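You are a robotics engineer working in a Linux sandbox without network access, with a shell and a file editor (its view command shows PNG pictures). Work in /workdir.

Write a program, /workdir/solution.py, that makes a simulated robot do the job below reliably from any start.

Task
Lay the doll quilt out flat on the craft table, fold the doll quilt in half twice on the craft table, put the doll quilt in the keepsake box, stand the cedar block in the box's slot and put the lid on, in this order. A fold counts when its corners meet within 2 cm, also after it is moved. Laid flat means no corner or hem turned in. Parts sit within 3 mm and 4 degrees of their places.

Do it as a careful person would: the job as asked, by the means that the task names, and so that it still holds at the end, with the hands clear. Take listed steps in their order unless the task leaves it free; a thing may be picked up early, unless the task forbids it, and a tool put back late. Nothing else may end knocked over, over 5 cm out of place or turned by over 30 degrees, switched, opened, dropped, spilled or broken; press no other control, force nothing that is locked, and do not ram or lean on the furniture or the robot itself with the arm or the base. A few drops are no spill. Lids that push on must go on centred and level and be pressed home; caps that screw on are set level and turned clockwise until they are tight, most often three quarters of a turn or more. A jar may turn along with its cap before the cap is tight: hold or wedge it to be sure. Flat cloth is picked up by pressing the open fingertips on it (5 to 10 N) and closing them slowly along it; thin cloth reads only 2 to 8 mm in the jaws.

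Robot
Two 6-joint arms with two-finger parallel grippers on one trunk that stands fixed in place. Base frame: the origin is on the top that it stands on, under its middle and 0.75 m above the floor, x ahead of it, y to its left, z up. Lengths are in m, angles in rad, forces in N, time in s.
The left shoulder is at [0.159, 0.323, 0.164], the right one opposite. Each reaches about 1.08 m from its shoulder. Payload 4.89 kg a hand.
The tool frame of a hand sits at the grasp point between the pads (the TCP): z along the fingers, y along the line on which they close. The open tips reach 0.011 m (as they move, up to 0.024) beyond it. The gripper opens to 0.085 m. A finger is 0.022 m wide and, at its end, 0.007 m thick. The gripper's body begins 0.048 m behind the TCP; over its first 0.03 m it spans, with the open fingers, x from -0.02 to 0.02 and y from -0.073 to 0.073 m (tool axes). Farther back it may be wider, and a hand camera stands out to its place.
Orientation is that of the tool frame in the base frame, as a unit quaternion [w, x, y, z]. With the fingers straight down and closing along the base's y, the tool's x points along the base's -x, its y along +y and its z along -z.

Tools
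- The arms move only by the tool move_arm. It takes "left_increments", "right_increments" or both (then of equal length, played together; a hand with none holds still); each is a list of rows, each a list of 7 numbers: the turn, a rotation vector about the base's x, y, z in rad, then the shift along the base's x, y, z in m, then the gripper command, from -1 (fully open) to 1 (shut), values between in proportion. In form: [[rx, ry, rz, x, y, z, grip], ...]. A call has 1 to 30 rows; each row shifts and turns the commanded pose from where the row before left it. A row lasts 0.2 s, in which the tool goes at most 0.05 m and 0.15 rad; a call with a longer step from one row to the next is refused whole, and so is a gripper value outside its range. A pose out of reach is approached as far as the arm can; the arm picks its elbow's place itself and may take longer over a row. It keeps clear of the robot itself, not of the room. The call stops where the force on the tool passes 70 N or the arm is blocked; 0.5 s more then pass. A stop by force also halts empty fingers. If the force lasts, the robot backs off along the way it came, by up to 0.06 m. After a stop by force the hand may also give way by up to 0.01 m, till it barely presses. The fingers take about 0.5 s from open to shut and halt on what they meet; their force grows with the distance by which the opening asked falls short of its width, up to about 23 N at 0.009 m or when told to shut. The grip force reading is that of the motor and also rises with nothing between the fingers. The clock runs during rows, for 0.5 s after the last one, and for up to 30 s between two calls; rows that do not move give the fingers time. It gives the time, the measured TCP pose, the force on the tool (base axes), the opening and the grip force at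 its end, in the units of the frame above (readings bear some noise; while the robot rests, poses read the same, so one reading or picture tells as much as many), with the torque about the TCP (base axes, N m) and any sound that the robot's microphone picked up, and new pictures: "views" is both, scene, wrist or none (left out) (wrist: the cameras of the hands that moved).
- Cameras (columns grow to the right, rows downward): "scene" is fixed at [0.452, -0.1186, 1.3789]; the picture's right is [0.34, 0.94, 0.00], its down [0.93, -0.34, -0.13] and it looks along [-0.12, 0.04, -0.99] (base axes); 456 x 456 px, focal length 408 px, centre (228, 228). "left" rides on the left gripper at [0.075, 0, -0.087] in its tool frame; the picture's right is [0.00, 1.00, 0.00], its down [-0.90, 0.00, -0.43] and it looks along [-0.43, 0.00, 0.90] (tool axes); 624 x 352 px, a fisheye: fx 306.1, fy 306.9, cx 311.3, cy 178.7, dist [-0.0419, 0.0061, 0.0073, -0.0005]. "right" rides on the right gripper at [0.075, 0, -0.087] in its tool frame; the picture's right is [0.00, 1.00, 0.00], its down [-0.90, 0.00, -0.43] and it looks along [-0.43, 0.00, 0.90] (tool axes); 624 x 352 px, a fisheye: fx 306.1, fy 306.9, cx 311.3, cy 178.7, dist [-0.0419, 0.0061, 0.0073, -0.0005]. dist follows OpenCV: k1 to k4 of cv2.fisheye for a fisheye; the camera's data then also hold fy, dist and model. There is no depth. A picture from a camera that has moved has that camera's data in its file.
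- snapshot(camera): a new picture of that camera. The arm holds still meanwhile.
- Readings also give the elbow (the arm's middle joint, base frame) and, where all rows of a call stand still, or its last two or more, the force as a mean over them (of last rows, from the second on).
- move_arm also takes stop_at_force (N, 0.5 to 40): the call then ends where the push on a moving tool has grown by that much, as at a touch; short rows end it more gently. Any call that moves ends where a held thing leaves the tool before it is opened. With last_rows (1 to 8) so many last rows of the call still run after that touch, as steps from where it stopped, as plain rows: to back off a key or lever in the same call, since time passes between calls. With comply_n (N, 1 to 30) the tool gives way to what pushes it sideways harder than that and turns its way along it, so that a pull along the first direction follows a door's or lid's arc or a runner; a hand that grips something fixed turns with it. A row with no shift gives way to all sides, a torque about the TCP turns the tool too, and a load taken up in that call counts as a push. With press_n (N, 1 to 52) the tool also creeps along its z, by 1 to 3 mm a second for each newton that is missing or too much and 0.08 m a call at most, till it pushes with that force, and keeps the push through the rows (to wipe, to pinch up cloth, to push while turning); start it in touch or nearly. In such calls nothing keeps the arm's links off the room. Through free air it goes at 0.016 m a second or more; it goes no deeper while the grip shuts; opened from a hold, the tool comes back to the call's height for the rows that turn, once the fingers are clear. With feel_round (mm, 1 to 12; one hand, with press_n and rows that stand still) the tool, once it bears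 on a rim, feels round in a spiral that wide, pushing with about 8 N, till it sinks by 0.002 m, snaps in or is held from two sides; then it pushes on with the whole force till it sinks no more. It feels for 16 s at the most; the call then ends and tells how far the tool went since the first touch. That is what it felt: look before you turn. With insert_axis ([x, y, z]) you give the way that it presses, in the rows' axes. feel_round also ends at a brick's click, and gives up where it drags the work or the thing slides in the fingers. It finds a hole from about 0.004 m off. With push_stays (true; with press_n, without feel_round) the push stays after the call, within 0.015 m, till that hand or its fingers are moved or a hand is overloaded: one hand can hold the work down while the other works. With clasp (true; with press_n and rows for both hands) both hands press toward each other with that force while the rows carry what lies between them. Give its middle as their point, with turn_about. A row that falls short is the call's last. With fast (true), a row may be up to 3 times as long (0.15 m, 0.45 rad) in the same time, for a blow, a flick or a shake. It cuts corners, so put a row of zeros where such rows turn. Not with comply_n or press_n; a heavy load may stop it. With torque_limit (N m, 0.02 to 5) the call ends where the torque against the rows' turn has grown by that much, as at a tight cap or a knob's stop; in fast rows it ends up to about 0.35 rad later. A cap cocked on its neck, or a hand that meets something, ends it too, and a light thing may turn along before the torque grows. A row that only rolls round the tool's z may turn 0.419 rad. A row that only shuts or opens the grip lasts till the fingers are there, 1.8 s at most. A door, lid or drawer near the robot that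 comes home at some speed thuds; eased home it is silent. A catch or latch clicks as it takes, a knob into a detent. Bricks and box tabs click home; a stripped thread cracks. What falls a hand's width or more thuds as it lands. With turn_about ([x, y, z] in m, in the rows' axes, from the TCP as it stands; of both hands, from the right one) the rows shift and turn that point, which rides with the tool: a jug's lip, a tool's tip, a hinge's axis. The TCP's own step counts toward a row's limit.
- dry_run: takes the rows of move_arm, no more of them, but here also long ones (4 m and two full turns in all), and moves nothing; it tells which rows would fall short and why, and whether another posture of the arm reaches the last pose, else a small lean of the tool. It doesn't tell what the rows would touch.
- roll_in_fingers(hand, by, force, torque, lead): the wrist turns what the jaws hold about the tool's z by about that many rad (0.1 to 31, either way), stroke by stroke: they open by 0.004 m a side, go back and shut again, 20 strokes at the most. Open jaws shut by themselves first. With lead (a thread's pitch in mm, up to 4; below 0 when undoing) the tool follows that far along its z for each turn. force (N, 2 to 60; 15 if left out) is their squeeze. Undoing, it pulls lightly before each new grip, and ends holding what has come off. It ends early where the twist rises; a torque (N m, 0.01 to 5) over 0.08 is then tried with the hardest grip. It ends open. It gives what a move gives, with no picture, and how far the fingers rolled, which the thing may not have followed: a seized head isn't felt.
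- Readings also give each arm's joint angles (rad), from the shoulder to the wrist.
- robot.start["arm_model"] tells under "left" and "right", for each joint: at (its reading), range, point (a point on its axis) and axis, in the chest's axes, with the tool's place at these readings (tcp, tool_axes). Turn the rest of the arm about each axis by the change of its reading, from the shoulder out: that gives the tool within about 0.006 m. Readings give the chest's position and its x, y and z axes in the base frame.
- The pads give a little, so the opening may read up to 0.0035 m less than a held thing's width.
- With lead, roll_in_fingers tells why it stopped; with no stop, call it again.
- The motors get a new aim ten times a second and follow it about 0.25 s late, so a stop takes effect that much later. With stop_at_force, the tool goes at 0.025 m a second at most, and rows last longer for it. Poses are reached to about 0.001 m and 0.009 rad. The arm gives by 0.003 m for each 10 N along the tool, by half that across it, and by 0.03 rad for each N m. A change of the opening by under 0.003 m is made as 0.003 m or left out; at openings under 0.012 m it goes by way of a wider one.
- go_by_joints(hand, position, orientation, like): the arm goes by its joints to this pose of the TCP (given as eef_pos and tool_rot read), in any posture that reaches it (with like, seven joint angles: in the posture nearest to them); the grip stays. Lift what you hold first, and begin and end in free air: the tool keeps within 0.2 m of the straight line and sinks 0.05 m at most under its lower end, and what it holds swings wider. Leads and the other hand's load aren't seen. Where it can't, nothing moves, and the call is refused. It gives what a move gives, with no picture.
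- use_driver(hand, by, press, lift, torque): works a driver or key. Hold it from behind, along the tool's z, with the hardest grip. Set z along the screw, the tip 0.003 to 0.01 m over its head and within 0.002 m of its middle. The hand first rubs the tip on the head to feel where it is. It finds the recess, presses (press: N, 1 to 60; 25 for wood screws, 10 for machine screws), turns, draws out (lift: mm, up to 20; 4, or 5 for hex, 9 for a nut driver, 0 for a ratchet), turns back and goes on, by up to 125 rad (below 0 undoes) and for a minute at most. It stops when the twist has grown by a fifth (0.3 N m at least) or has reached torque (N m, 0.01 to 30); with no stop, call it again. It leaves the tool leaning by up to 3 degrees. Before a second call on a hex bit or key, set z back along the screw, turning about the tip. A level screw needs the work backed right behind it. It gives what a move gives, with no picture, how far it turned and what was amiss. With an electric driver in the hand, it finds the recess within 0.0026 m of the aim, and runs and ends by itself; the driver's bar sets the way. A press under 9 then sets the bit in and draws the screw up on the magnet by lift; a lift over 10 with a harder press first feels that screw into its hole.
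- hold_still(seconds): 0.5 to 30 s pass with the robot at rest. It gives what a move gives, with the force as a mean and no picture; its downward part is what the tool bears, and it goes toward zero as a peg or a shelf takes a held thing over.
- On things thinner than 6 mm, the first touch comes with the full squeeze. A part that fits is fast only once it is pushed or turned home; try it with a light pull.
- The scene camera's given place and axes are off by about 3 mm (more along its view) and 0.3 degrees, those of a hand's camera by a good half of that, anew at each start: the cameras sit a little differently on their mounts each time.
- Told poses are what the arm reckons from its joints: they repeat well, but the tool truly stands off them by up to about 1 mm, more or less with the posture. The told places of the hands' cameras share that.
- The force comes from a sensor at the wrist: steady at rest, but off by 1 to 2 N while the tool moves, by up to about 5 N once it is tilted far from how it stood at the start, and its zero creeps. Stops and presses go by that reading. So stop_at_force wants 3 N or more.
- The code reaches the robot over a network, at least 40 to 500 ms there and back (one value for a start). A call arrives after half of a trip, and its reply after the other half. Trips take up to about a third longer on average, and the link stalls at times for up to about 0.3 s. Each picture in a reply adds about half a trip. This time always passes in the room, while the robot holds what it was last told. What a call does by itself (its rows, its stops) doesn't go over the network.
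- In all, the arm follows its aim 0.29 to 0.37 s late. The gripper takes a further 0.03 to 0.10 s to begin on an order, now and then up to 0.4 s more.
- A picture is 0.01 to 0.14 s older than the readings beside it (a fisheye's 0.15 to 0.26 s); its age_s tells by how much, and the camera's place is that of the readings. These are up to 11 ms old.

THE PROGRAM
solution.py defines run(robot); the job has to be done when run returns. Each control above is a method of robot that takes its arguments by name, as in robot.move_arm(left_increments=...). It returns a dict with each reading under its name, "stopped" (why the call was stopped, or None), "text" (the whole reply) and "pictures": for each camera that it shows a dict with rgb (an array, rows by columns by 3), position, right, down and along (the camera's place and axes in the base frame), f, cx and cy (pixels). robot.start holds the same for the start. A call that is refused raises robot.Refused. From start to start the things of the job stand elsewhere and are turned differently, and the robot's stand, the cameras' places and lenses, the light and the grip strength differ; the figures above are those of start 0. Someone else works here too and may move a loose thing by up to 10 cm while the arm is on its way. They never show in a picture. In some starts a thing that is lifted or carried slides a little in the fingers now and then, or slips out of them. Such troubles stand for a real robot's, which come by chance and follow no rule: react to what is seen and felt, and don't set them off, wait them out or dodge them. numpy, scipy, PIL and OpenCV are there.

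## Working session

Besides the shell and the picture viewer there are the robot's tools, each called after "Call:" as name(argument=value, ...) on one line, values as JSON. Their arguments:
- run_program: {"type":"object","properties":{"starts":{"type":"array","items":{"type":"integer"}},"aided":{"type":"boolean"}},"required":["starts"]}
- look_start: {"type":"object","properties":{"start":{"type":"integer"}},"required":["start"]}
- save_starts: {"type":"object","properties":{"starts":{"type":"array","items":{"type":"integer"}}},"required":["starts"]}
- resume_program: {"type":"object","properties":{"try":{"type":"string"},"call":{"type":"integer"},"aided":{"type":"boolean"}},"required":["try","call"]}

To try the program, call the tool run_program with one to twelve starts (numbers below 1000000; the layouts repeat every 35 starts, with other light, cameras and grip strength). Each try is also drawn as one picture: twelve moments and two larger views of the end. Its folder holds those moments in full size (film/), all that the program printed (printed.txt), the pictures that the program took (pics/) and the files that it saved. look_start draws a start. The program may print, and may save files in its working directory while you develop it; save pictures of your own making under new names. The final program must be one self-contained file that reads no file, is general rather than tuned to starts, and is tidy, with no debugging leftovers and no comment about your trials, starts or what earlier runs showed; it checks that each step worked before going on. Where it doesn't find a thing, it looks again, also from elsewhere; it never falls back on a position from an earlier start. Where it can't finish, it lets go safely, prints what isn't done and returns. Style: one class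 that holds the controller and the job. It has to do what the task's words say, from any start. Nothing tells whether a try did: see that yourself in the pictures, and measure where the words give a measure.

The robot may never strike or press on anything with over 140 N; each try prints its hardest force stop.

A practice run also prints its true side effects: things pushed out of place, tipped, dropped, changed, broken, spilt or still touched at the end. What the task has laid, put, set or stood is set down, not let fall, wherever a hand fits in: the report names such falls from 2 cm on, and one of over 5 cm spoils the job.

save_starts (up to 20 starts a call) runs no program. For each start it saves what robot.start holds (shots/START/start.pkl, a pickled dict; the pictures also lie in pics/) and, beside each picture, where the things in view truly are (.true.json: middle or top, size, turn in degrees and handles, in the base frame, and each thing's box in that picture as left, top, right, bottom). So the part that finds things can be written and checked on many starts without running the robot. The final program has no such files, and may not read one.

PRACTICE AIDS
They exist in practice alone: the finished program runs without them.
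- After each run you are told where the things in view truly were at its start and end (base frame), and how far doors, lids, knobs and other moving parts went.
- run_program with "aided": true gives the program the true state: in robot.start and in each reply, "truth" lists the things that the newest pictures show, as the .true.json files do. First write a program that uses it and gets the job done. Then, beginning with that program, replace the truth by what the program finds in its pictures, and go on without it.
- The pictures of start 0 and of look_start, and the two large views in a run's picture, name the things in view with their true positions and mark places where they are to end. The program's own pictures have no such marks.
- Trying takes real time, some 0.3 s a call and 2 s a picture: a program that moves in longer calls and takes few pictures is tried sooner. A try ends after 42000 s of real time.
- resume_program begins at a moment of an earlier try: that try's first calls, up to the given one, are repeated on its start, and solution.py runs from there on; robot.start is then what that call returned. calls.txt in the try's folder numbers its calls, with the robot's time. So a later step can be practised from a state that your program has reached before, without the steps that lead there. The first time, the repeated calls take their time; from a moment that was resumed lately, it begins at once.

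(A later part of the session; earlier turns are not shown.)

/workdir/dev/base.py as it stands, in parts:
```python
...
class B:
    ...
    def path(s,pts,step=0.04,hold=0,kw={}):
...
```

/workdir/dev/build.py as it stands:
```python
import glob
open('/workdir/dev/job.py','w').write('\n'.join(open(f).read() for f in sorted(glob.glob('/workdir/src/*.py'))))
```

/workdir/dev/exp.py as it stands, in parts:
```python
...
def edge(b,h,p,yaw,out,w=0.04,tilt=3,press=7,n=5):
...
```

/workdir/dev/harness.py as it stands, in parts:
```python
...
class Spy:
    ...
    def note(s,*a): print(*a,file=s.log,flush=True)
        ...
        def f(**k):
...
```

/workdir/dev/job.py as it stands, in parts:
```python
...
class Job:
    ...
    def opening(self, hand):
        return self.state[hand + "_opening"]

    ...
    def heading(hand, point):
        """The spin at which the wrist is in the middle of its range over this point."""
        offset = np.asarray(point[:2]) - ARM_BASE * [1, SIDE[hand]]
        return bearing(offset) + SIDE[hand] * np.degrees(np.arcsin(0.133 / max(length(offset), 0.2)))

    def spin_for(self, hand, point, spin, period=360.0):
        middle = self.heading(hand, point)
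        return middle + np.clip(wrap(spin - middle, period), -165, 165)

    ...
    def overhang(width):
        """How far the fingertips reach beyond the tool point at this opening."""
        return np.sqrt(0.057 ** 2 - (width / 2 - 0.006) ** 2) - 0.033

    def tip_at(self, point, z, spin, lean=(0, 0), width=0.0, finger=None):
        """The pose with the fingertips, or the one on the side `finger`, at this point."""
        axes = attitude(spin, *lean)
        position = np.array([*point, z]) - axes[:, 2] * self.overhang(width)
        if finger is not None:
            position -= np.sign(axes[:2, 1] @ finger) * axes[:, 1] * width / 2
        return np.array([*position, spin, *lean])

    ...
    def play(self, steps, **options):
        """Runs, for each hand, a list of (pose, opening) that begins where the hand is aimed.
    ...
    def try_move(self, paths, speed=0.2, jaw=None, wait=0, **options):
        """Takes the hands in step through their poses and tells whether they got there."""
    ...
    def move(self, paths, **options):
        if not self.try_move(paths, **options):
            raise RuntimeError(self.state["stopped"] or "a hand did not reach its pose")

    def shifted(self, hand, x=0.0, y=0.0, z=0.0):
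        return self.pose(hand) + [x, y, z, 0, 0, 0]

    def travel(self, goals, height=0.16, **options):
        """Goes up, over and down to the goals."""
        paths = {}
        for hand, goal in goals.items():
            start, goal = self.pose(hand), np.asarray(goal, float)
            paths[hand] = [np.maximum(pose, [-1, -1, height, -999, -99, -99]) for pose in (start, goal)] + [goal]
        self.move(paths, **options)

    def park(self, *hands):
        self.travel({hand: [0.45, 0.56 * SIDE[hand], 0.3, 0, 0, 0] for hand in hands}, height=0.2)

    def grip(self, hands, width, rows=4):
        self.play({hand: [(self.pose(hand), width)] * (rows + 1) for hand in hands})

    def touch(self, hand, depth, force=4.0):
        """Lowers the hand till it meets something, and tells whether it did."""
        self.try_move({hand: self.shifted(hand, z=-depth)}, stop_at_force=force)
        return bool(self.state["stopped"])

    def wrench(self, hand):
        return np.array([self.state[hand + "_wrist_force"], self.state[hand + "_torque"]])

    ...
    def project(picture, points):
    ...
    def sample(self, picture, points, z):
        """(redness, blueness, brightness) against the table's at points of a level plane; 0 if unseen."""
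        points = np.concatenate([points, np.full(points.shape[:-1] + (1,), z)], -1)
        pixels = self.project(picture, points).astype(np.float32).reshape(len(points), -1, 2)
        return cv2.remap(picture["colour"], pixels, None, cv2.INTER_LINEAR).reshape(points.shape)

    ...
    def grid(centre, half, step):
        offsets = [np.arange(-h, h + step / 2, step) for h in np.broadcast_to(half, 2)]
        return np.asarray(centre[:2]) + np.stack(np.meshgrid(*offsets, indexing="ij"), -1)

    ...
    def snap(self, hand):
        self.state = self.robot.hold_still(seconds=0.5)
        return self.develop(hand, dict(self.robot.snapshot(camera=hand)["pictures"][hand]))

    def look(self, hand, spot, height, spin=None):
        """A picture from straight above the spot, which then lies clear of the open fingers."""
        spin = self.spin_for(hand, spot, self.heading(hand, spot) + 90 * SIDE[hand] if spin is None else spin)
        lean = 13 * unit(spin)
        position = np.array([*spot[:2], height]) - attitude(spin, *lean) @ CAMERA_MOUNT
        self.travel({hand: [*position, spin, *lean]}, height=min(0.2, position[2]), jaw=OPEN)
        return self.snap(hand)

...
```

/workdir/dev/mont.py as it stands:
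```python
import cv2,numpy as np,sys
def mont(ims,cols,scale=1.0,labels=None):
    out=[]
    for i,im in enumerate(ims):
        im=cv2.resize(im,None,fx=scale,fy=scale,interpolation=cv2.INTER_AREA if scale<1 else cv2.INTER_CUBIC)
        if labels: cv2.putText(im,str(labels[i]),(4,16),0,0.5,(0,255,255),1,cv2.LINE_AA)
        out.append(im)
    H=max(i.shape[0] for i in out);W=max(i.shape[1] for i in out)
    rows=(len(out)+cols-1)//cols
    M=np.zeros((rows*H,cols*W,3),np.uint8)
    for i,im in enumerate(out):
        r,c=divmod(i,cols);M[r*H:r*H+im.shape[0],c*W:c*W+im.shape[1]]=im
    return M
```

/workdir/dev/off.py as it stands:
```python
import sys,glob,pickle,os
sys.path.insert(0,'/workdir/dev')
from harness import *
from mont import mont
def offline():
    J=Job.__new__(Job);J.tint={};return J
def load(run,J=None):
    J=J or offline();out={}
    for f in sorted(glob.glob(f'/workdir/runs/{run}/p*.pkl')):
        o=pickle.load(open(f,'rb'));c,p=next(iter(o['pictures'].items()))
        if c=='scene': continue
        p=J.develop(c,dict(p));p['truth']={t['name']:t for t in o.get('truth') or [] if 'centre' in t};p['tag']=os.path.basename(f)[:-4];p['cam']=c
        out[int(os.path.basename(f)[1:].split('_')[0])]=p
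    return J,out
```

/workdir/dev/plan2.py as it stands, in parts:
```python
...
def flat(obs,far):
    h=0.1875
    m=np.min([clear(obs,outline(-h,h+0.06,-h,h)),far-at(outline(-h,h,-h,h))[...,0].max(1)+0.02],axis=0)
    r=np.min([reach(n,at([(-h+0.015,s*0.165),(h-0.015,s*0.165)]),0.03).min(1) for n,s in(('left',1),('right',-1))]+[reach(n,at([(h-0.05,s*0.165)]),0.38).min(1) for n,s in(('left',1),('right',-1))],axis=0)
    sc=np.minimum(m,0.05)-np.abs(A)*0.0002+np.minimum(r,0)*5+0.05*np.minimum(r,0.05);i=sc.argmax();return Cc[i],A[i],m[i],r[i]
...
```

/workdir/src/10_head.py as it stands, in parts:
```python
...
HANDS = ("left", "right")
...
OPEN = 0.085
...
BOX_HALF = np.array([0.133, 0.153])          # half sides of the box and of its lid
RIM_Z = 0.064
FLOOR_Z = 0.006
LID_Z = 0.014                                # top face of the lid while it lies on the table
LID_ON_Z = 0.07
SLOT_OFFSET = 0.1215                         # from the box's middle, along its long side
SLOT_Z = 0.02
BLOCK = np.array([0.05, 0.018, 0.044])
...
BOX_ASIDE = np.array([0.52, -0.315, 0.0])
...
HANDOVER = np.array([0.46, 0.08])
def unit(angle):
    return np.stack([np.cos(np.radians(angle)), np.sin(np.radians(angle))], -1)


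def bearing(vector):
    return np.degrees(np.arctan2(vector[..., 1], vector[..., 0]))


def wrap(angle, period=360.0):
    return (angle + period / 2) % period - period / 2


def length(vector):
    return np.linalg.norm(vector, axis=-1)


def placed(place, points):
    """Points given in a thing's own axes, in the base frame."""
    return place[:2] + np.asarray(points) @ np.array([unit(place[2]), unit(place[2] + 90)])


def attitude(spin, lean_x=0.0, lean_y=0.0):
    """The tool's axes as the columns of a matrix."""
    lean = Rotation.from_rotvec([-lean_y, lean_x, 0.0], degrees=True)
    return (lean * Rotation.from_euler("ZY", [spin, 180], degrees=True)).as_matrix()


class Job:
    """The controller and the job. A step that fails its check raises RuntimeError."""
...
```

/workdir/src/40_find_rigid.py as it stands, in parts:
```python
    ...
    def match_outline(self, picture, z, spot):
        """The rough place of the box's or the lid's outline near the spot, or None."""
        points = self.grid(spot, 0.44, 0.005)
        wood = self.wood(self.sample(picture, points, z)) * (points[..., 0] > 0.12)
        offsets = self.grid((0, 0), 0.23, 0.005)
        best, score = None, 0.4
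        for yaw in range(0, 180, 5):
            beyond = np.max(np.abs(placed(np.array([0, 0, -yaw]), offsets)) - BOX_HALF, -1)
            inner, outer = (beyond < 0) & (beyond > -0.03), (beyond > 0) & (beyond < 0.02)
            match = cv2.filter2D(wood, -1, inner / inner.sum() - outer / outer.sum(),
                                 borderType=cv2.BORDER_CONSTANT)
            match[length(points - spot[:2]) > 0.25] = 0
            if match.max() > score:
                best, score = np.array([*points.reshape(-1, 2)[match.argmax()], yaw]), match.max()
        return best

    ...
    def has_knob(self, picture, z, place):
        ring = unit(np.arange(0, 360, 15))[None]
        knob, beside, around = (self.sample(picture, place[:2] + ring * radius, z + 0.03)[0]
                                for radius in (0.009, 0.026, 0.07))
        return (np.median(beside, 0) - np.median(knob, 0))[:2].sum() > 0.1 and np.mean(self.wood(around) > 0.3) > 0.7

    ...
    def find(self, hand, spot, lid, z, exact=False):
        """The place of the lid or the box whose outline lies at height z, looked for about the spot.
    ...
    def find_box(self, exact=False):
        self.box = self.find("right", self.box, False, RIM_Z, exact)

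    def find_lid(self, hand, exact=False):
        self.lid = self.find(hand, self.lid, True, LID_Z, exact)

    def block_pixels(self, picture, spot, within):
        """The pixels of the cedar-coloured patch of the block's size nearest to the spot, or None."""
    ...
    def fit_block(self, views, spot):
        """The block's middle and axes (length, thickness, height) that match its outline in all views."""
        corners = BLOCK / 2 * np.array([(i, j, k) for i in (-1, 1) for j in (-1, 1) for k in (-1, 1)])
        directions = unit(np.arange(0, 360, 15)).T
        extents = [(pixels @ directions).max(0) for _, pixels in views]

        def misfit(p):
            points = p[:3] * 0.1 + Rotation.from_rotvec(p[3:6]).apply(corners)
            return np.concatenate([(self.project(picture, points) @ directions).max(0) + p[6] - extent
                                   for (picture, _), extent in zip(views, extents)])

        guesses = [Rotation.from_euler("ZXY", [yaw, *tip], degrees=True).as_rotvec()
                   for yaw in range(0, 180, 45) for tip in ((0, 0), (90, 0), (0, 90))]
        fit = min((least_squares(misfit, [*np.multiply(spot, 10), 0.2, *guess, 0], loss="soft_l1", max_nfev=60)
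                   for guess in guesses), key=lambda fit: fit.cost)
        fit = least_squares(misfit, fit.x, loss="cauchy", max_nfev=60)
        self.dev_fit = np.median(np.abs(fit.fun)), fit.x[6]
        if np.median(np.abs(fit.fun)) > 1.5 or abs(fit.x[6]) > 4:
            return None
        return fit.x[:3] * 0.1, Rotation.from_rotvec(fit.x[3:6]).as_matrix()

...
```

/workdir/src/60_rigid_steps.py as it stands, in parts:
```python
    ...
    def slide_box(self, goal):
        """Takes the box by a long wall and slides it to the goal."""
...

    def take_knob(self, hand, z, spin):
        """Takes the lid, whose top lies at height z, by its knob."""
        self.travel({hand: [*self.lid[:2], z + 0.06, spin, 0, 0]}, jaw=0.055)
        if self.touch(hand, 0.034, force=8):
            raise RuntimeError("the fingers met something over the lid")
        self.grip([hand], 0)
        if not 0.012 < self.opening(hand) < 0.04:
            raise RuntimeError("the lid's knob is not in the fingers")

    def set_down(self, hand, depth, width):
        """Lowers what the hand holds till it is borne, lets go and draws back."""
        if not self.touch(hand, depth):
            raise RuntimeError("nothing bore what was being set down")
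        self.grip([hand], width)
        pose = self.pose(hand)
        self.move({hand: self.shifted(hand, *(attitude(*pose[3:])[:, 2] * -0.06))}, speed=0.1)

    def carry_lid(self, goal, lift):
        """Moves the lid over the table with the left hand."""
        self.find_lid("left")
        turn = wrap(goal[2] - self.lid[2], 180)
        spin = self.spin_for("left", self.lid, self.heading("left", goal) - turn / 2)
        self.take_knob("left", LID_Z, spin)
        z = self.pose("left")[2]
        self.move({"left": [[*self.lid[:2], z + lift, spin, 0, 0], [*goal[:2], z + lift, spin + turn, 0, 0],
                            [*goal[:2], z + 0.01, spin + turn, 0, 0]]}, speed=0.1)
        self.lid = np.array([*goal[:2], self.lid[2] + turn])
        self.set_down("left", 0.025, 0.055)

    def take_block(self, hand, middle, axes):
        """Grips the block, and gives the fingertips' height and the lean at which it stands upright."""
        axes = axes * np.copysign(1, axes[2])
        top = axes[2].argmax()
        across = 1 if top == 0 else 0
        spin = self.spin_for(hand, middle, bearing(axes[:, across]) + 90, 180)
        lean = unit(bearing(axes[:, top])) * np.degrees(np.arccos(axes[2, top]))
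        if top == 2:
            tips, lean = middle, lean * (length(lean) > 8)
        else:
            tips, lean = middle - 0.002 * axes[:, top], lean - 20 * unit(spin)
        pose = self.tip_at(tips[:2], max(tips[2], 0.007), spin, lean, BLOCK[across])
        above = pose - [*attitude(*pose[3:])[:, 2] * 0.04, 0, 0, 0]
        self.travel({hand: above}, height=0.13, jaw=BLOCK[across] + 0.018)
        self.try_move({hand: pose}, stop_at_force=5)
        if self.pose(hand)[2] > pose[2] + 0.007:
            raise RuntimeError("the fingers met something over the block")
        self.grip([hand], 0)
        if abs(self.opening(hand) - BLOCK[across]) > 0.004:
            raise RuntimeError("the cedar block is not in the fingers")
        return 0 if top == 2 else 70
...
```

```bash
cd /workdir && cat runs/066_start{29,2}/log.txt | cut -c1-250; cat > dev/t_block2.py <<'E'
import sys;sys.path.insert(0,'/workdir/dev')
from off import *
ims=[]
def show(J,p,px,t):
    c=J.project(p,np.array(t['centre'])).astype(int);im=p['rgb'][...,::-1].copy()
    if px is not None: cv2.polylines(im,[cv2.convexHull(px.astype(np.int32))],True,(0,255,0))
    im=np.pad(im,((90,90),(90,90),(0,0)));ims.append(im[c[1]:c[1]+180,c[0]:c[0]+180])
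for run in sys.argv[1:]:
    J,P=load(run);T={}
    for p in P.values(): T.update(p['truth'])
    J.lid,J.box=[np.array([*T[n]['centre'][:2],T[n]['yaw']]) for n in('keepsake box lid','keepsake box')];t=T['cedar block']
    V=[(p,J.block_pixels(p,np.array(t['centre']),0.04)) for p in list(P.values())[-4:]]
    for v in V: show(J,*v,t)
    V=[v for v in V if v[1] is not None];r=J.fit_block(V,t['centre'][:2]);print(run,len(V),r and((r[0]-t['centre'])*1000,r[1][2],wrap(bearing(r[1][:2,0])-t['yaw'],180)),t['tilt'],np.round(J.dev_fit,2))
cv2.imwrite('viz/a.png',mont(ims,4,1))
E
python dev/t_block2.py 066_start7 066_start6 066_start13
```

```text
touch 0.00010000000000000286 [[ 0.3  -0.6   1.  ]
 [ 0.09 -0.01 -0.01]]
   ! 22  right hand out of reach, approached as far as the arm can: row 4 (row 4: joint 3 at its end (1 is at the shoulder); short by 0.009 m and 0.105 rad)
touch -9.999999999999593e-05 [[ 0.8   0.3   1.1 ]
 [-0.08  0.11  0.02]]
066_start7 4 None 0 [ 1.57 -2.15]
066_start6 4 None 0 [ 2.63 -2.2 ]
066_start13 4 None 13 [ 1.52 -1.39]
```

View /workdir/viz/a.png

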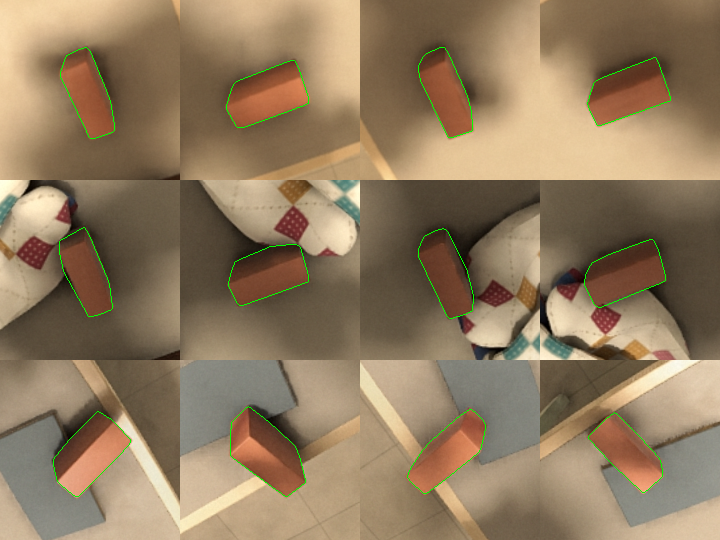

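```bash
cd /workdir && python - <<'E'
s=open('src/40_find_rigid.py').read()
s=s.replace('''            return np.concatenate([(self.project(picture, points) @ directions).max(0) + p[6] - extent
''','''            return np.concatenate([((self.project(picture, points) + p[7:]) @ directions).max(0) + p[6] - extent
''').replace('0.2, *guess, 0], loss="soft_l1", max_nfev=60)','0.2, *guess, 0, 0, 0], loss="soft_l1", max_nfev=60)').replace('> 1.5 or abs','> 2 or abs')
open('src/40_find_rigid.py','w').write(s)
E
python dev/build.py; python dev/t_block2.py 066_start7 066_start6 066_start13 066_start25;  python - <<'E'
import sys;sys.path.insert(0,'/workdir/dev')
from off import *
ims=[]
for run,ids in (('066_start29',(20,21)),('060_start31',(-1,))):
    J,P=load(run);print(P.keys())
    for i in ids:
        p=P[i if i>0 else max(P)];col=p['colour'];g=lambda x:cv2.applyColorMap(np.clip(128+x*250,0,255).astype(np.uint8),cv2.COLORMAP_TURBO)
        ims.append(np.hstack([x[:290,130:500] for x in(p['rgb'][...,::-1],g(col[...,0]),g(col[...,1]),g((col[...,0]+col[...,2])*0.7))]))
cv2.imwrite('viz/a.png',np.vstack(ims))
E
```

```text
066_start7 4 (array([ 0.634, -0.433, -8.45 ]), array([ 0.002,  0.01 , -1.   ]), np.float64(-0.008674237518619066)) 0 [ 0.43 -0.05]
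066_start6 4 (array([  0.388,   0.708, -15.454]), array([-0.02 , -0.003,  1.   ]), np.float64(1.0544393155005736)) 0 [0.41 0.49]
066_start13 4 (array([-0.117, -0.503, -4.811]), array([-0.193,  0.073,  0.978]), np.float64(0.2171746102046086)) 13 [ 0.37 -0.72]
066_start25 4 (array([ -0.436,  -1.216, -25.497]), array([-0.024,  1.   , -0.011]), np.float64(-0.49678107540584904)) 90 [0.54 1.53]
dict_keys([1, 2, 3, 4, 5, 6, 7, 8, 9, 10, 11, 12, 13, 14, 15, 16, 17, 18, 19, 20, 21, 22])
dict_keys([1, 2, 3, 4, 5, 6])
```

View /workdir/viz/a.png

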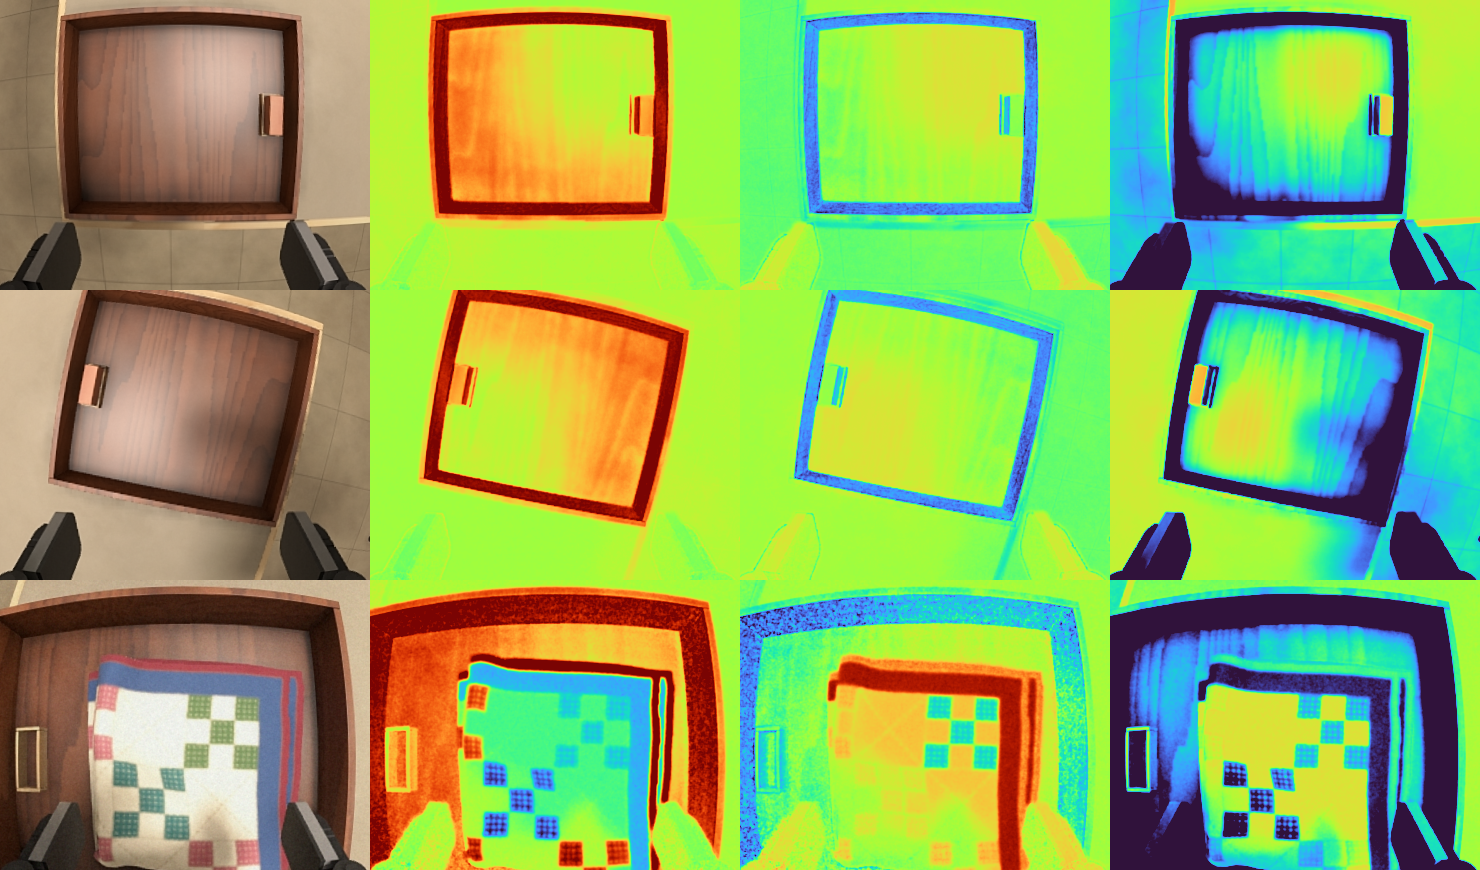

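```bash
cd /workdir && python - <<'E'
s=open('src/40_find_rigid.py').read()
a=s.index('    def find_lid')
s=s[:a]+'''    def find_lid(self, exact=False):
        self.lid = self.find("left", self.lid, True, LID_Z, exact)

    def find_knob(self, hand, spot):
        """The top of the lid's knob, which also tells where a lid is that does not lie flat."""
        pictures = [self.look(hand, spot[:2] + 0.07 * unit(turn), 0.38) for turn in (0, 120, 240)]
        points, levels = self.grid(spot, 0.22, 0.002), np.arange(0.04, 0.115, 0.004)
        radius = length(self.grid((0, 0), 0.04, 0.002))
        knob, around = radius < 0.013, (radius > 0.018) & (radius < 0.04)
        match = np.array([np.min([cv2.filter2D(self.sample(picture, points, z)[..., :2].sum(-1), -1,
                                               around / around.sum() - knob / knob.sum())
                                  for picture in pictures], 0) for z in levels])
        if match.max() < 0.1:
            raise RuntimeError("the lid's knob was not found")
        level, row, column = np.unravel_index(match.argmax(), match.shape)
        return np.array([*points[row, column], levels[level]])

    def block_pixels(self, picture, spot, within):
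        """The pixels of the cedar-coloured patch of the block's size nearest to the spot, or None."""
        red, blue, bright = np.moveaxis(picture["colour"], -1, 0)
        glare = np.clip((picture["rgb"][..., 0] - 235.0) / 15, 0, 1)
        cedar = (np.minimum(red - 0.04, red + blue / 2) > 0.11 - 0.11 * glare) & (blue < 0.08)
        for place, z in ((self.lid, LID_Z), (self.box, RIM_Z)):
            points = placed(place, self.grid((0, 0), BOX_HALF + 0.003, 0.002)).reshape(-1, 2)
            covered = np.zeros(red.shape, np.uint8)
            for level in (0, z):
                pixels = self.project(picture, np.insert(points, 2, level, 1)).astype(np.int32)
                cv2.polylines(covered, pixels[:, None, None].repeat(2, 1), False, 1, 5)
            wood = cedar & (covered > 0)
            if wood.any():
                glow = red + bright / 2
                cedar &= ~wood | (glow > np.percentile(glow[wood], 75) + 0.1)
        count, labels, stats, middles = cv2.connectedComponentsWithStats(cv2.erode(np.uint8(cedar), np.ones((4, 4))))
        scale = length(picture["position"] - [*spot[:2], 0.03]) / picture["f"]
        area = stats[:, cv2.CC_STAT_AREA] * scale ** 2
        off = length(middles - self.project(picture, np.array([*spot[:2], 0.03]))) * scale
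        fitting = [i for i in range(1, count) if 0.0003 < area[i] < 0.005 and off[i] < within]
        if not fitting:
            return None
        # Glare bleaches the wood, so the patch is grown through it up to the next edge.
        away = cv2.distanceTransform(np.uint8(labels != min(fitting, key=off.__getitem__)), cv2.DIST_L2, 3)
        unsure = (away < 4) | (away * scale < 0.04) & (glare > 0.3) & (red + blue > -0.12)
        seeds = np.where(away == 0, 1, np.where(unsure, 0, 2)).astype(np.int32)
        return np.argwhere(cv2.watershed(np.ascontiguousarray(picture["rgb"]), seeds) == 1)[:, ::-1]

    def fit_block(self, views, spot):
        """The block's middle and axes (length, thickness, height) that match its outline in all views."""
        corners = BLOCK / 2 * np.array([(i, j, k) for i in (-1, 1) for j in (-1, 1) for k in (-1, 1)])
        directions = unit(np.arange(0, 360, 15)).T
        extents = [(pixels @ directions).max(0) for _, pixels in views]
        ground = 0.014 if max(gap(self.box, spot) < 0, gap(self.lid, spot) < 0) else 0.002

        def middle(p):
            return np.array([*p[:2] * 0.1, ground + np.abs(Rotation.from_rotvec(p[2:5]).as_matrix()[2]) @ BLOCK / 2])

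        def misfit(p):
            points = middle(p) + Rotation.from_rotvec(p[2:5]).apply(corners)
            return np.concatenate([((self.project(picture, points) + p[6:]) @ directions).max(0) + p[5] - extent
                                   for (picture, _), extent in zip(views, extents)])

        guesses = [Rotation.from_euler("ZXY", [yaw, *tip], degrees=True).as_rotvec()
                   for yaw in range(0, 180, 45) for tip in ((0, 0), (90, 0), (0, 90))]
        fit = min((least_squares(misfit, [*spot * 10, *guess, 0, 0, 0], loss="soft_l1", max_nfev=40)
                   for guess in guesses), key=lambda fit: fit.cost)
        fit = least_squares(misfit, fit.x, loss="cauchy", max_nfev=40)
        self.dev_fit = np.median(np.abs(fit.fun)), *fit.x[5:]
        if np.median(np.abs(fit.fun)) > 2 or abs(fit.x[5]) > 5:
            return None
        return middle(fit.x), Rotation.from_rotvec(fit.x[2:5]).as_matrix()

    def measure_block(self, hand, spot):
        """The block's middle and axes from views round the spot, or None."""
        views = []
        for turn in (-135, -45, 45, 135):
            self.travel({hand: [*spot, 0.13, self.heading(hand, spot) + turn, 0, 0]}, height=0.13, jaw=OPEN)
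            picture = self.snap(hand)
            pixels = self.block_pixels(picture, spot, 0.04)
            if pixels is not None:
                views.append((picture, pixels))
        return self.fit_block(views, spot) if len(views) > 2 else None

    def find_block(self):
        """The hand that reaches the block, and the block's middle and axes."""
        for hand, place in (("left", (0.6, 0.38)), ("right", HANDOVER), ("right", self.box[:2]),
                            ("left", (0.5, 0.25)), ("right", (0.3, -0.15))):
            picture = self.look(hand, place, 0.42)
            pixels = self.block_pixels(picture, place, 0.25)
            if pixels is not None:
                points = self.grid(place, 0.35, 0.003).reshape(-1, 2)
                off = length(self.project(picture, np.insert(points, 2, 0.025, 1)) - pixels.mean(0))
                spot = points[off.argmin()]
                nearer = "left" if spot[1] > HANDOVER[1] + 0.05 else "right"
                if nearer != hand:
                    self.park(hand)
                hand = nearer
                block = self.measure_block(hand, spot)
                if block is not None:
                    return hand, block
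            self.park(hand)
        raise RuntimeError("the cedar block was not found")

    def block_is_slotted(self):
        self.find_box()
        picture = self.look("right", placed(self.box, (0, SLOT_OFFSET - 0.04)), 0.3)
        top, *beside = (np.median(self.sample(picture, placed(self.box, self.grid((x, SLOT_OFFSET), (0.018, 0.004), 0.002)),
                                              FLOOR_Z + BLOCK[2]) @ [1, 0, 0.5]) for x in (0, -0.06, 0.06))
        self.robot.note("slotted", top, beside)
        return top > max(beside) + 0.1
'''
open('src/40_find_rigid.py','w').write(s)
s=open('src/10_head.py').read()
s=s.replace('''def attitude(''','''def gap(place, points):
    """How far points lie outside the outline of the box or the lid at this place."""
    offset = np.asarray(points)[..., :2] - place[:2]
    return np.max(np.abs(placed(np.array([0, 0, -place[2]]), offset)) - BOX_HALF, -1)


def attitude(''').replace('LID_ON_Z = 0.07\n','LID_RISE = 0.056                             # from there to its seat on the box\nKNOB = 0.03                                  # height of the knob\n')
open('src/10_head.py','w').write(s)
s=open('src/40_find_rigid.py').read()
s=s.replace('np.max(np.abs(placed(np.array([0, 0, -yaw]), offsets)) - BOX_HALF, -1)','gap(np.array([0, 0, yaw]), offsets)').replace('z + 0.03)[0]','z + KNOB)[0]')
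open('src/40_find_rigid.py','w').write(s)
s=open('src/60_rigid_steps.py').read()
a=s.index('    def take_knob')
s=s[:a]+'''    def set_down(self, hand, depth, width):
        """Lowers what the hand holds till it is borne, lets go and draws back."""
        if not self.touch(hand, depth):
            raise RuntimeError("nothing bore what was being set down")
        self.release(hand, width)

    def release(self, hand, width):
        self.grip([hand], width)
        self.move({hand: self.shifted(hand, *attitude(*self.pose(hand)[3:])[:, 2] * -0.07)}, speed=0.1)

    def seat(self, hand, z, margin):
        """Lowers what the hand holds till the tool is at height z, feeling for the way in if need be."""
        self.touch(hand, self.pose(hand)[2] - z + 0.004)
        self.robot.note('touch', self.pose(hand)[2] - z, self.wrench(hand))
        if z + margin < self.pose(hand)[2] < z + 0.02:
            self.play({hand: [(self.pose(hand), 0)] * 3}, press_n=10, feel_round=5)
            self.robot.note('felt', self.pose(hand)[2] - z, self.state["text"])
        return abs(self.pose(hand)[2] - z) < margin and self.opening(hand) > 0.01

    def take_block(self, hand, middle, axes):
        """Grips the block, and gives the lean at which it then stands upright."""
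        axes = axes * np.copysign(1, axes[2])
        top = axes[2].argmax()
        across = 1 if top == 0 else 0
        spin = self.spin_for(hand, middle, bearing(axes[:, across]) + 90, 180)
        lean = unit(bearing(axes[:, top])) * np.degrees(np.arccos(min(axes[2, top], 1)))
        lean *= length(lean) > 7
        if top != 2:
            middle, lean = middle - 0.003 * axes[:, top], lean - 20 * unit(spin)
        pose = self.tip_at(middle[:2], middle[2], spin, lean, BLOCK[across])
        above = pose - [*attitude(*pose[3:])[:, 2] * 0.035, 0, 0, 0]
        self.travel({hand: above}, height=0.13, jaw=BLOCK[across] + 0.018)
        self.try_move({hand: pose}, stop_at_force=5)
        if self.pose(hand)[2] > pose[2] + 0.008:
            raise RuntimeError("the fingers met something over the block")
        self.grip([hand], 0)
        if abs(self.opening(hand) - BLOCK[across]) > 0.004:
            raise RuntimeError("the cedar block is not in the fingers")
        return 0 if top == 2 else 70

    def stand_block(self, hand, lean, height):
        """Stands the held block upright where both hands reach it."""
        width = self.opening(hand)
        goal = self.tip_at(HANDOVER, BLOCK[2] / 2 + 0.014, 0, (lean, 0), width)
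        self.travel({hand: goal}, height=height, speed=0.12)
        self.set_down(hand, 0.03, width + 0.02)

    def put_block(self):
        """Stands the cedar block in the box's slot."""
        hand, block = self.find_block()
        if hand == "left" or abs(block[1][2, 2]) < 0.98 or gap(self.box, block[0]) < 0.05:
            self.stand_block(hand, self.take_block(hand, *block), 0.095 if hand == "left" else 0.125)
            self.park(hand)
            block = self.measure_block("right", HANDOVER)
            if block is None or abs(block[1][2, 2]) < 0.98:
                raise RuntimeError("the cedar block does not stand where it was set down")
        self.find_box(exact=True)
        self.take_block("right", *block)
        z = self.pose("right")[2] + FLOOR_Z
        slot = placed(self.box, (0, SLOT_OFFSET))
        spin = self.spin_for("right", slot, self.box[2] + 90, 180)
        self.travel({"right": [*slot, z + 0.065, spin, 0, 0]}, height=z + 0.075, speed=0.1, wait=2)
        if not self.seat("right", z, 0.008):
            self.stand_block("right", 0, 0.125)
            raise RuntimeError("the cedar block did not go into the slot")
        self.release("right", BLOCK[0] + 0.012)
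        if not self.block_is_slotted():
            raise RuntimeError("the cedar block is not in the slot")

    def take_knob(self, hand, top, spin):
        """Takes the lid by its knob, whose top is at this point."""
        self.travel({hand: [*top[:2], top[2] + 0.035, spin, 0, 0]}, jaw=0.05)
        self.touch(hand, 0.039, force=8)
        if self.pose(hand)[2] > top[2] + 0.013:
            raise RuntimeError("the fingers met something over the lid")
        self.grip([hand], 0)
        if not 0.02 < self.opening(hand) < 0.04:
            raise RuntimeError("the lid's knob is not in the fingers")

    def lay_lid(self, hand, point, turn, height):
        """Carries the held lid to this point of the table, turning it on the way, and lays it down."""
        spin = self.pose(hand)[3] + turn
        self.travel({hand: [*point, LID_Z + KNOB + 0.02, spin, 0, 0]}, height=height, speed=0.1)
        self.lid = np.array([*point, self.lid[2] + turn])
        self.set_down(hand, 0.035, 0.05)

    def free_lid(self):
        """Lays a lid that has come to rest against the box, or askew on it, flat on the table."""
        hand = "left" if self.lid[1] > 0.1 else "right"
        top = self.find_knob(hand, self.lid)
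        self.take_knob(hand, top, self.spin_for(hand, top, bearing(self.box[:2] - top[:2]) + 90, 180))
        self.lay_lid(hand, (0.36, max(0.28, self.box[1] + 0.42)), 0, 0.17)
        self.lid = self.lid[:2]
        self.park(hand)

    def put_lid(self):
        """Sets the lid on the box."""
        try:
            self.find_lid(exact=True)
        except RuntimeError:
            self.park("left")
            self.free_lid()
            self.find_lid(exact=True)
        self.park("left")
        self.find_box(exact=True)
        self.park("right")
        rest, turn = self.lid, wrap(self.box[2] - self.lid[2], 180)
        spin = self.heading("left", (self.lid + self.box) / 2) - turn / 2
        self.take_knob("left", [*self.lid[:2], LID_Z + KNOB], spin)
        z = self.pose("left")[2] + LID_RISE
        try:
            self.travel({"left": [*self.box[:2], z + 0.02, spin + turn, 0, 0]}, height=z + 0.025, speed=0.1, wait=2)
        finally:
            self.lid = self.pose("left")[:2]
        if not self.seat("left", z, 0.003):
            self.lid = self.box
            self.lay_lid("left", rest[:2], -turn, z + 0.025)
            raise RuntimeError("the lid did not go onto the box")
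        self.release("left", 0.05)
        self.grip(["left"], 0)
        self.touch("left", 0.06, force=8)
        height = self.pose("left")[2] - self.overhang(0)
        self.robot.note("knob", height)
        self.move({"left": self.shifted("left", z=0.03)})
        if abs(height - (LID_Z + LID_RISE + KNOB)) > 0.003:
            raise RuntimeError("the lid is not home on the box")
'''
open('src/60_rigid_steps.py','w').write(s)
open('src/70_job.py','w').write('''    # ------------------------------------------------------------------ the job

    def let_go(self):
        """Sets down whatever the hands hold and draws them back."""
        for hand in HANDS:
            if self.jaw[hand] == 0 and self.opening(hand) > 0.012:
                self.touch(hand, self.pose(hand)[2])
        for hand in HANDS:
            self.grip([hand], min(OPEN, self.opening(hand) + 0.02))
        self.try_move({hand: self.shifted(hand, z=max(0, 0.15 - self.pose(hand)[2])) for hand in HANDS}, speed=0.1)
        self.park(*HANDS)

    def persist(self, step, tries):
        for _ in range(tries):
            try:
                return step()
            except RuntimeError as error:
                print("Trying again:", error)
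                self.let_go()
        raise RuntimeError("too many tries")
''')
s=open('dev/harness.py').read()
s+='''
def guarded(f):
    import traceback
    def run(robot):
        try: f(robot)
        except Exception as e: print('EXC',repr(e)[:150],[f'{x.name}:{x.lineno}' for x in traceback.extract_tb(e.__traceback__)][-5:])
    return run
def clear_quilt(J):
    c=J.robot.truth['doll quilt']['centre'];J.travel({'right':[c[0],c[1],0.07,90,0,0]},jaw=OPEN);J.touch('right',0.045,6);J.grip(['right'],0)
    J.try_move({'right':[[c[0],c[1],0.12,90,0,0],[0.25,-0.05,0.12,90,0,0],[0.2,-0.1,0.06,90,0,0]]});J.grip(['right'],OPEN);J.park('right')
'''
open('dev/harness.py','w').write(s)
E
python dev/build.py; python dev/t_block2.py 066_start7 066_start6 066_start13 066_start25; cat > solution.py <<'E'
import sys;sys.path.insert(0,'/workdir/dev')
from harness import *
@guarded
def run(robot):
    R=Spy(robot);J=Job(R)
    J.park(*HANDS);J.find_box();home=J.box;J.find_lid();J.park('left')
    J.slide_box(BOX_ASIDE);clear_quilt(J)
    J.persist(J.put_block,3);print('block done',J.state['clock'])
    J.slide_box(home)
    J.persist(J.put_lid,3);print('lid done',J.state['clock'])
    J.park(*HANDS)
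E
```

```text
Traceback (most recent call last):
  File "/workdir/dev/t_block2.py", line 14, in <module>
    V=[v for v in V if v[1] is not None];r=J.fit_block(V,t['centre'][:2]);print(run,len(V),r and((r[0]-t['centre'])*1000,r[1][2],wrap(bearing(r[1][:2,0])-t['yaw'],180)),t['tilt'],np.round(J.dev_fit,2))
                                           ~~~~~~~~~~~^^^^^^^^^^^^^^^^^^^
  File "/workdir/dev/job.py", line 386, in fit_block
    fit = min((least_squares(misfit, [*spot * 10, *guess, 0, 0, 0], loss="soft_l1", max_nfev=40)
  File "/workdir/dev/job.py", line 386, in <genexpr>
    fit = min((least_squares(misfit, [*spot * 10, *guess, 0, 0, 0], loss="soft_l1", max_nfev=40)
               ~~~~~~~~~~~~~^^^^^^^^^^^^^^^^^^^^^^^^^^^^^^^^^^^^^^^^^^^^^^^^^^^^^^^^^^^^^^^^^^^^
  File "/workdir/dev/job.py", line 381, in misfit
    return np.concatenate([((self.project(picture, points) + p[6:]) @ directions).max(0) + p[5] - extent
                             ~~~~~~~~~~~~~~~~~~~~~~~~~~~~~~^~~~~~~
ValueError: operands could not be broadcast together with shapes (8,2) (20,) 
```

Call:
run_program(starts=[10,19,28,33,2,13], aided=true)

```text
start 10: the program ran to its end; ended at 466 s after 180 calls; force stops 0; side effects: none; picture: runs/067_start10/film.png
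truly, at the start (base frame, m): doll quilt middle [0.353, 0.1, 0.023], its own corners [[0.377, 0.071, 0.001], [0.442, 0.181, 0.033], [0.361, 0.223, 0.001], [0.324, 0.015, 0.003]], 26% lying open; craft table top [0.29, 0.1, 0.0], turned 90.0 degrees; keepsake box top [0.469, -0.134, 0.006], turned 168.0 degrees; keepsake box middle [0.465, -0.153, 0.032], turned 168.0 degrees; cedar block middle [0.619, 0.358, 0.028], turned -51.0 degrees; keepsake box lid middle [0.372, 0.475, 0.022], turned -163.0 degrees; cedar block board middle [0.625, 0.421, 0.004], turned 95.0 degrees
truly, at the end (base frame, m): doll quilt middle [0.213, -0.086, 0.021], its own corners [[0.251, -0.102, 0.001], [0.262, 0.018, 0.001], [0.233, 0.017, 0.001], [0.202, -0.056, 0.001]], 19% lying open; craft table top [0.29, 0.1, 0.0], turned 90.0 degrees; keepsake box top [0.521, -0.287, 0.006], turned 176.0 degrees; keepsake box middle [0.52, -0.306, 0.032], turned 176.0 degrees; cedar block middle [0.492, -0.266, 0.028], turned -150.0 degrees; keepsake box lid middle [0.372, 0.475, 0.022], turned -163.0 degrees; cedar block board middle [0.625, 0.421, 0.004], turned 95.0 degrees
Trying again: the cedar block did not go into the slot
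Trying again: stopped in row 26 (right hand): the held thing left the tool; the commanded pose is now the measured one
Trying again: the cedar block was not found
EXC RuntimeError('too many tries') ['run:30', 'run:8', 'persist:603']

start 19: the program ran to its end; ended at 293 s after 131 calls; force stops 0; side effects: none; picture: runs/067_start19/film.png
truly, at the start (base frame, m): doll quilt middle [0.447, 0.012, 0.02], its own corners [[0.46, -0.017, 0.001], [0.529, 0.107, 0.016], [0.442, 0.121, 0.001], [0.358, -0.118, 0.002]], 27% lying open; craft table top [0.34, 0.05, 0.0], turned 90.0 degrees; keepsake box top [0.512, -0.262, 0.006], turned 19.0 degrees; keepsake box middle [0.506, -0.244, 0.032], turned 19.0 degrees; cedar block middle [0.734, 0.35, 0.009], turned -127.0 degrees; keepsake box lid middle [0.435, 0.432, 0.022], turned -98.0 degrees; cedar block board middle [0.671, 0.325, 0.004], turned 105.0 degrees
truly, at the end (base frame, m): doll quilt middle [0.239, -0.081, 0.019], its own corners [[0.355, -0.125, 0.003], [0.294, 0.005, 0.001], [0.251, 0.031, 0.007], [0.29, -0.142, 0.001]], 23% lying open; craft table top [0.34, 0.05, 0.0], turned 90.0 degrees; keepsake box middle [0.502, -0.242, 0.032], turned 17.0 degrees; keepsake box lid middle [0.503, -0.241, 0.079], turned -163.0 degrees; cedar block board middle [0.674, 0.328, 0.004], turned 105.0 degrees
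block done 194.9
lid done 287.7

start 28: the program ran to its end; ended at 407 s after 190 calls; force stops 0; side effects: none; picture: runs/067_start28/film.png
truly, at the start (base frame, m): doll quilt middle [0.355, 0.069, 0.024], its own corners [[0.38, 0.041, 0.001], [0.452, 0.135, 0.012], [0.328, 0.18, 0.001], [0.336, -0.036, 0.002]], 21% lying open; craft table top [0.29, 0.1, 0.0], turned 90.0 degrees; keepsake box top [0.483, -0.188, 0.006], turned 92.0 degrees; keepsake box middle [0.464, -0.189, 0.032], turned 92.0 degrees; cedar block middle [0.547, 0.337, 0.009], turned -62.0 degrees; keepsake box lid middle [0.352, 0.474, 0.022], turned 102.0 degrees
truly, at the end (base frame, m): doll quilt middle [0.215, -0.094, 0.021], its own corners [[0.268, -0.082, 0.001], [0.306, -0.007, 0.009], [0.194, 0.024, 0.001], [0.224, -0.149, 0.001]], 20% lying open; craft table top [0.29, 0.1, 0.0], turned 90.0 degrees; keepsake box top [0.521, -0.285, 0.006], turned 176.0 degrees; keepsake box middle [0.519, -0.304, 0.032], turned 176.0 degrees; cedar block middle [0.466, -0.38, 0.015], turned -163.0 degrees; keepsake box lid middle [0.352, 0.474, 0.022], turned 102.0 degrees; cedar block board middle [0.614, 0.392, 0.004], turned 84.0 degrees
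Trying again: stopped in row 30 (right hand): the held thing left the tool; the commanded pose is now the measured one
Trying again: the cedar block was not found
Trying again: the cedar block was not found
EXC RuntimeError('too many tries') ['run:30', 'run:8', 'persist:603']

start 33: the program ran to its end; ended at 413 s after 155 calls; force stops 0; side effects: none; picture: runs/067_start33/film.png
truly, at the start (base frame, m): doll quilt middle [0.399, 0.094, 0.021], its own corners [[0.416, 0.063, 0.001], [0.49, 0.186, 0.006], [0.415, 0.185, 0.018], [0.318, -0.018, 0.002]], 30% lying open; craft table top [0.34, 0.05, 0.0], turned 90.0 degrees; keepsake box top [0.569, -0.223, 0.006], turned 82.0 degrees; keepsake box middle [0.55, -0.22, 0.032], turned 82.0 degrees; cedar block middle [0.718, 0.287, 0.009], turned 26.0 degrees; keepsake box lid middle [0.41, 0.416, 0.022], turned -39.0 degrees; cedar block board middle [0.676, 0.361, 0.004], turned 79.0 degrees
truly, at the end (base frame, m): doll quilt middle [0.219, -0.084, 0.019], its own corners [[0.337, -0.087, 0.013], [0.292, 0.018, 0.001], [0.232, 0.016, 0.001], [0.173, -0.032, 0.003]], 21% lying open; craft table top [0.34, 0.05, 0.0], turned 90.0 degrees; keepsake box top [0.52, -0.341, 0.006], turned 3.0 degrees; keepsake box middle [0.519, -0.322, 0.032], turned 3.0 degrees; cedar block middle [0.513, -0.201, 0.028], turned -177.0 degrees; keepsake box lid middle [0.41, 0.416, 0.022], turned -39.0 degrees; cedar block board middle [0.676, 0.361, 0.004], turned 79.0 degrees
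Trying again: the cedar block is not in the slot
Trying again: the cedar block was not found
Trying again: the cedar block was not found
EXC RuntimeError('too many tries') ['run:30', 'run:8', 'persist:603']

start 2: the program ran to its end; ended at 410 s after 165 calls; force stops 0; side effects: none; picture: runs/067_start2/film.png
truly, at the start (base frame, m): doll quilt middle [0.447, 0.121, 0.021], its own corners [[0.457, 0.089, 0.001], [0.557, 0.158, 0.007], [0.499, 0.234, 0.001], [0.356, 0.017, 0.001]], 29% lying open; craft table top [0.29, 0.1, 0.0], turned 90.0 degrees; keepsake box top [0.486, -0.197, 0.006], turned 104.0 degrees; keepsake box middle [0.468, -0.201, 0.032], turned 104.0 degrees; cedar block middle [0.601, 0.369, 0.03], turned 90.0 degrees; keepsake box lid middle [0.387, 0.477, 0.022], turned 96.0 degrees; cedar block board middle [0.601, 0.369, 0.004], turned 90.0 degrees
truly, at the end (base frame, m): doll quilt middle [0.222, -0.073, 0.022], its own corners [[0.312, -0.104, 0.001], [0.272, 0.008, 0.021], [0.265, -0.014, 0.001], [0.157, -0.032, 0.003]], 17% lying open; craft table top [0.29, 0.1, 0.0], turned 90.0 degrees; keepsake box middle [0.457, -0.204, 0.032], turned 107.0 degrees; keepsake box lid middle [0.456, -0.204, 0.079], turned 107.0 degrees; cedar block board middle [0.601, 0.369, 0.004], turned 90.0 degrees
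block done 219.6
Trying again: the lid's knob is not in the fingers
lid done 403.9

start 13: the program ran to its end; ended at 335 s after 144 calls; force stops 0; side effects: none; picture: runs/067_start13/film.png
truly, at the start (base frame, m): doll quilt middle [0.363, 0.107, 0.02], its own corners [[0.38, 0.079, 0.001], [0.453, 0.16, 0.001], [0.383, 0.196, 0.001], [0.276, -0.023, 0.002]], 27% lying open; craft table top [0.29, 0.1, 0.0], turned 90.0 degrees; keepsake box top [0.466, -0.269, 0.006], turned -75.0 degrees; keepsake box middle [0.484, -0.264, 0.032], turned -75.0 degrees; cedar block middle [0.657, 0.418, 0.027], turned 13.0 degrees; keepsake box lid middle [0.358, 0.497, 0.022], turned -114.0 degrees; cedar block board middle [0.609, 0.405, 0.004], turned 80.0 degrees
truly, at the end (base frame, m): doll quilt middle [0.223, -0.076, 0.019], its own corners [[0.259, -0.021, 0.001], [0.277, 0.021, 0.004], [0.249, 0.034, 0.003], [0.176, -0.109, 0.002]], 21% lying open; craft table top [0.29, 0.1, 0.0], turned 90.0 degrees; keepsake box top [0.469, -0.27, 0.006], turned -76.0 degrees; keepsake box middle [0.487, -0.265, 0.032], turned -76.0 degrees; keepsake box lid middle [0.488, -0.266, 0.079], turned -76.0 degrees; cedar block board middle [0.609, 0.405, 0.004], turned 80.0 degrees
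block done 198.2
lid done 329.5
```

```bash
cd /workdir && for s in 10 19 28 33 2 13; do echo == $s; grep -E "touch|felt|slotted|knob|!|stopped|sank|feel" runs/067_start$s/log.txt | cut -c1-200; done; python - <<'E'
import sys;sys.path.insert(0,'/workdir/dev')
from off import *
ims=[];lab=[]
for s in (10,28,33):
    J,P=load(f'067_start{s}')
    K=[k for k,p in P.items() if p['cam']=='right' and 'cedar block' in p['truth'] and p['truth']['cedar block']['centre'][1]<-0.15 and p['position'][1]<-0.15];print(s,[(k,round(P[k]['position'][2],2)) for k in K])
    for k in K[:4]: ims.append(P[k]['rgb'][:300,130:500,::-1].copy());lab.append(f'{s} {k}')
cv2.imwrite('viz/a.png',mont(ims,4,1,lab))
E
```

```text
== 10
touch 0.023400000000000004 [[-0.5   0.6  -0.8 ]
   stopped 27  stopped in row 26 (right hand): the held thing left the tool; the commanded pose is now the measured one
== 19
touch -0.0003999999999999976 [[ 0.8  -0.6   0.8 ]
slotted 0.24563206359744072 [np.float64(-0.0072602778673172), np.float64(-0.048270463943481445)]
touch 0.007900000000000004 [[-0.5  -0.5  -1.7 ]
   stopped 26  stopped in row 2 (left hand): it sank and bears again, or is held from two sides; the commanded pose is now the measured
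felt 0.0005000000000000004 clock: 278.8
the left tool went since the first touch: [0.0002, 0.0012, -0.0074]
stopped in row 2 (left hand): it sank and bears again, or is held from two sides; the commanded pose is now the measured one
knob 0.10101666911692644
== 28
   stopped 18  stopped in row 30 (right hand): the held thing left the tool; the commanded pose is now the measured one
== 33
touch 0.01780000000000001 [[-0.2   0.1   0.5 ]
   stopped 17  stopped in row 2 (right hand): it sank and bears again, or is held from two sides; the commanded pose is now the measure
felt -0.0001999999999999988 clock: 236.9
the right tool went since the first touch: [-0.0011, -0.0018, -0.0181]
stopped in row 2 (right hand): it sank and bears again, or is held from two sides; the commanded pose is now the measured one
slotted 0.08009859919548035 [np.float64(0.03355393558740616), np.float64(-0.030759736895561218)]
== 2
touch 0.0 [[0.5  0.1  1.3 ]
slotted 0.17516992799937725 [np.float64(-0.0367073118686676), np.float64(0.0004814416170120239)]
touch 0.007300000000000015 [[-0.3  -0.3  -2.2 ]
   stopped 34  stopped in row 2 (left hand): it sank and bears again, or is held from two sides; the commanded pose is now the measured
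felt -9.999999999998899e-05 clock: 394.1
the left tool went since the first touch: [-0.0034, -0.003, -0.0076]
stopped in row 2 (left hand): it sank and bears again, or is held from two sides; the commanded pose is now the measured one
knob 0.10091666911692646
== 13
touch -0.00010000000000000286 [[ 0.1   0.2   1.3 ]
slotted 0.16259778290987015 [np.float64(0.06189660169184208), np.float64(-0.0062240660190582275)]
touch 0.0076000000000000095 [[-0.5   0.6  -3.1 ]
felt -0.002599999999999991 clock: 320.5
the left tool went since the first touch: [0.006, -0.0013, -0.0033]
knob 0.10141666911692643
10 [(30, np.float64(0.42)), (31, np.float64(0.22)), (32, np.float64(0.22)), (33, np.float64(0.22)), (34, np.float64(0.22)), (36, np.float64(0.42)), (37, np.float64(0.22)), (38, np.float64(0.22)), (39, np.float64(0.22)), (40, np.float64(0.22))]
28 [(21, np.float64(0.42)), (22, np.float64(0.22)), (23, np.float64(0.22)), (24, np.float64(0.22)), (25, np.float64(0.22)), (27, np.float64(0.42)), (28, np.float64(0.22)), (29, np.float64(0.22)), (30, np.float64(0.22)), (31, np.float64(0.22)), (34, np.float64(0.42)), (35, np.float64(0.22)), (36, np.float64(0.22)), (37, np.float64(0.22)), (38, np.float64(0.22)), (41, np.float64(0.22)), (42, np.float64(0.22)), (43, np.float64(0.22)), (44, np.float64(0.22))]
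33 [(18, np.float64(0.46)), (19, np.float64(0.3)), (22, np.float64(0.42)), (24, np.float64(0.42)), (27, np.float64(0.42)), (29, np.float64(0.22)), (30, np.float64(0.22)), (31, np.float64(0.22)), (33, np.float64(0.42))]
```

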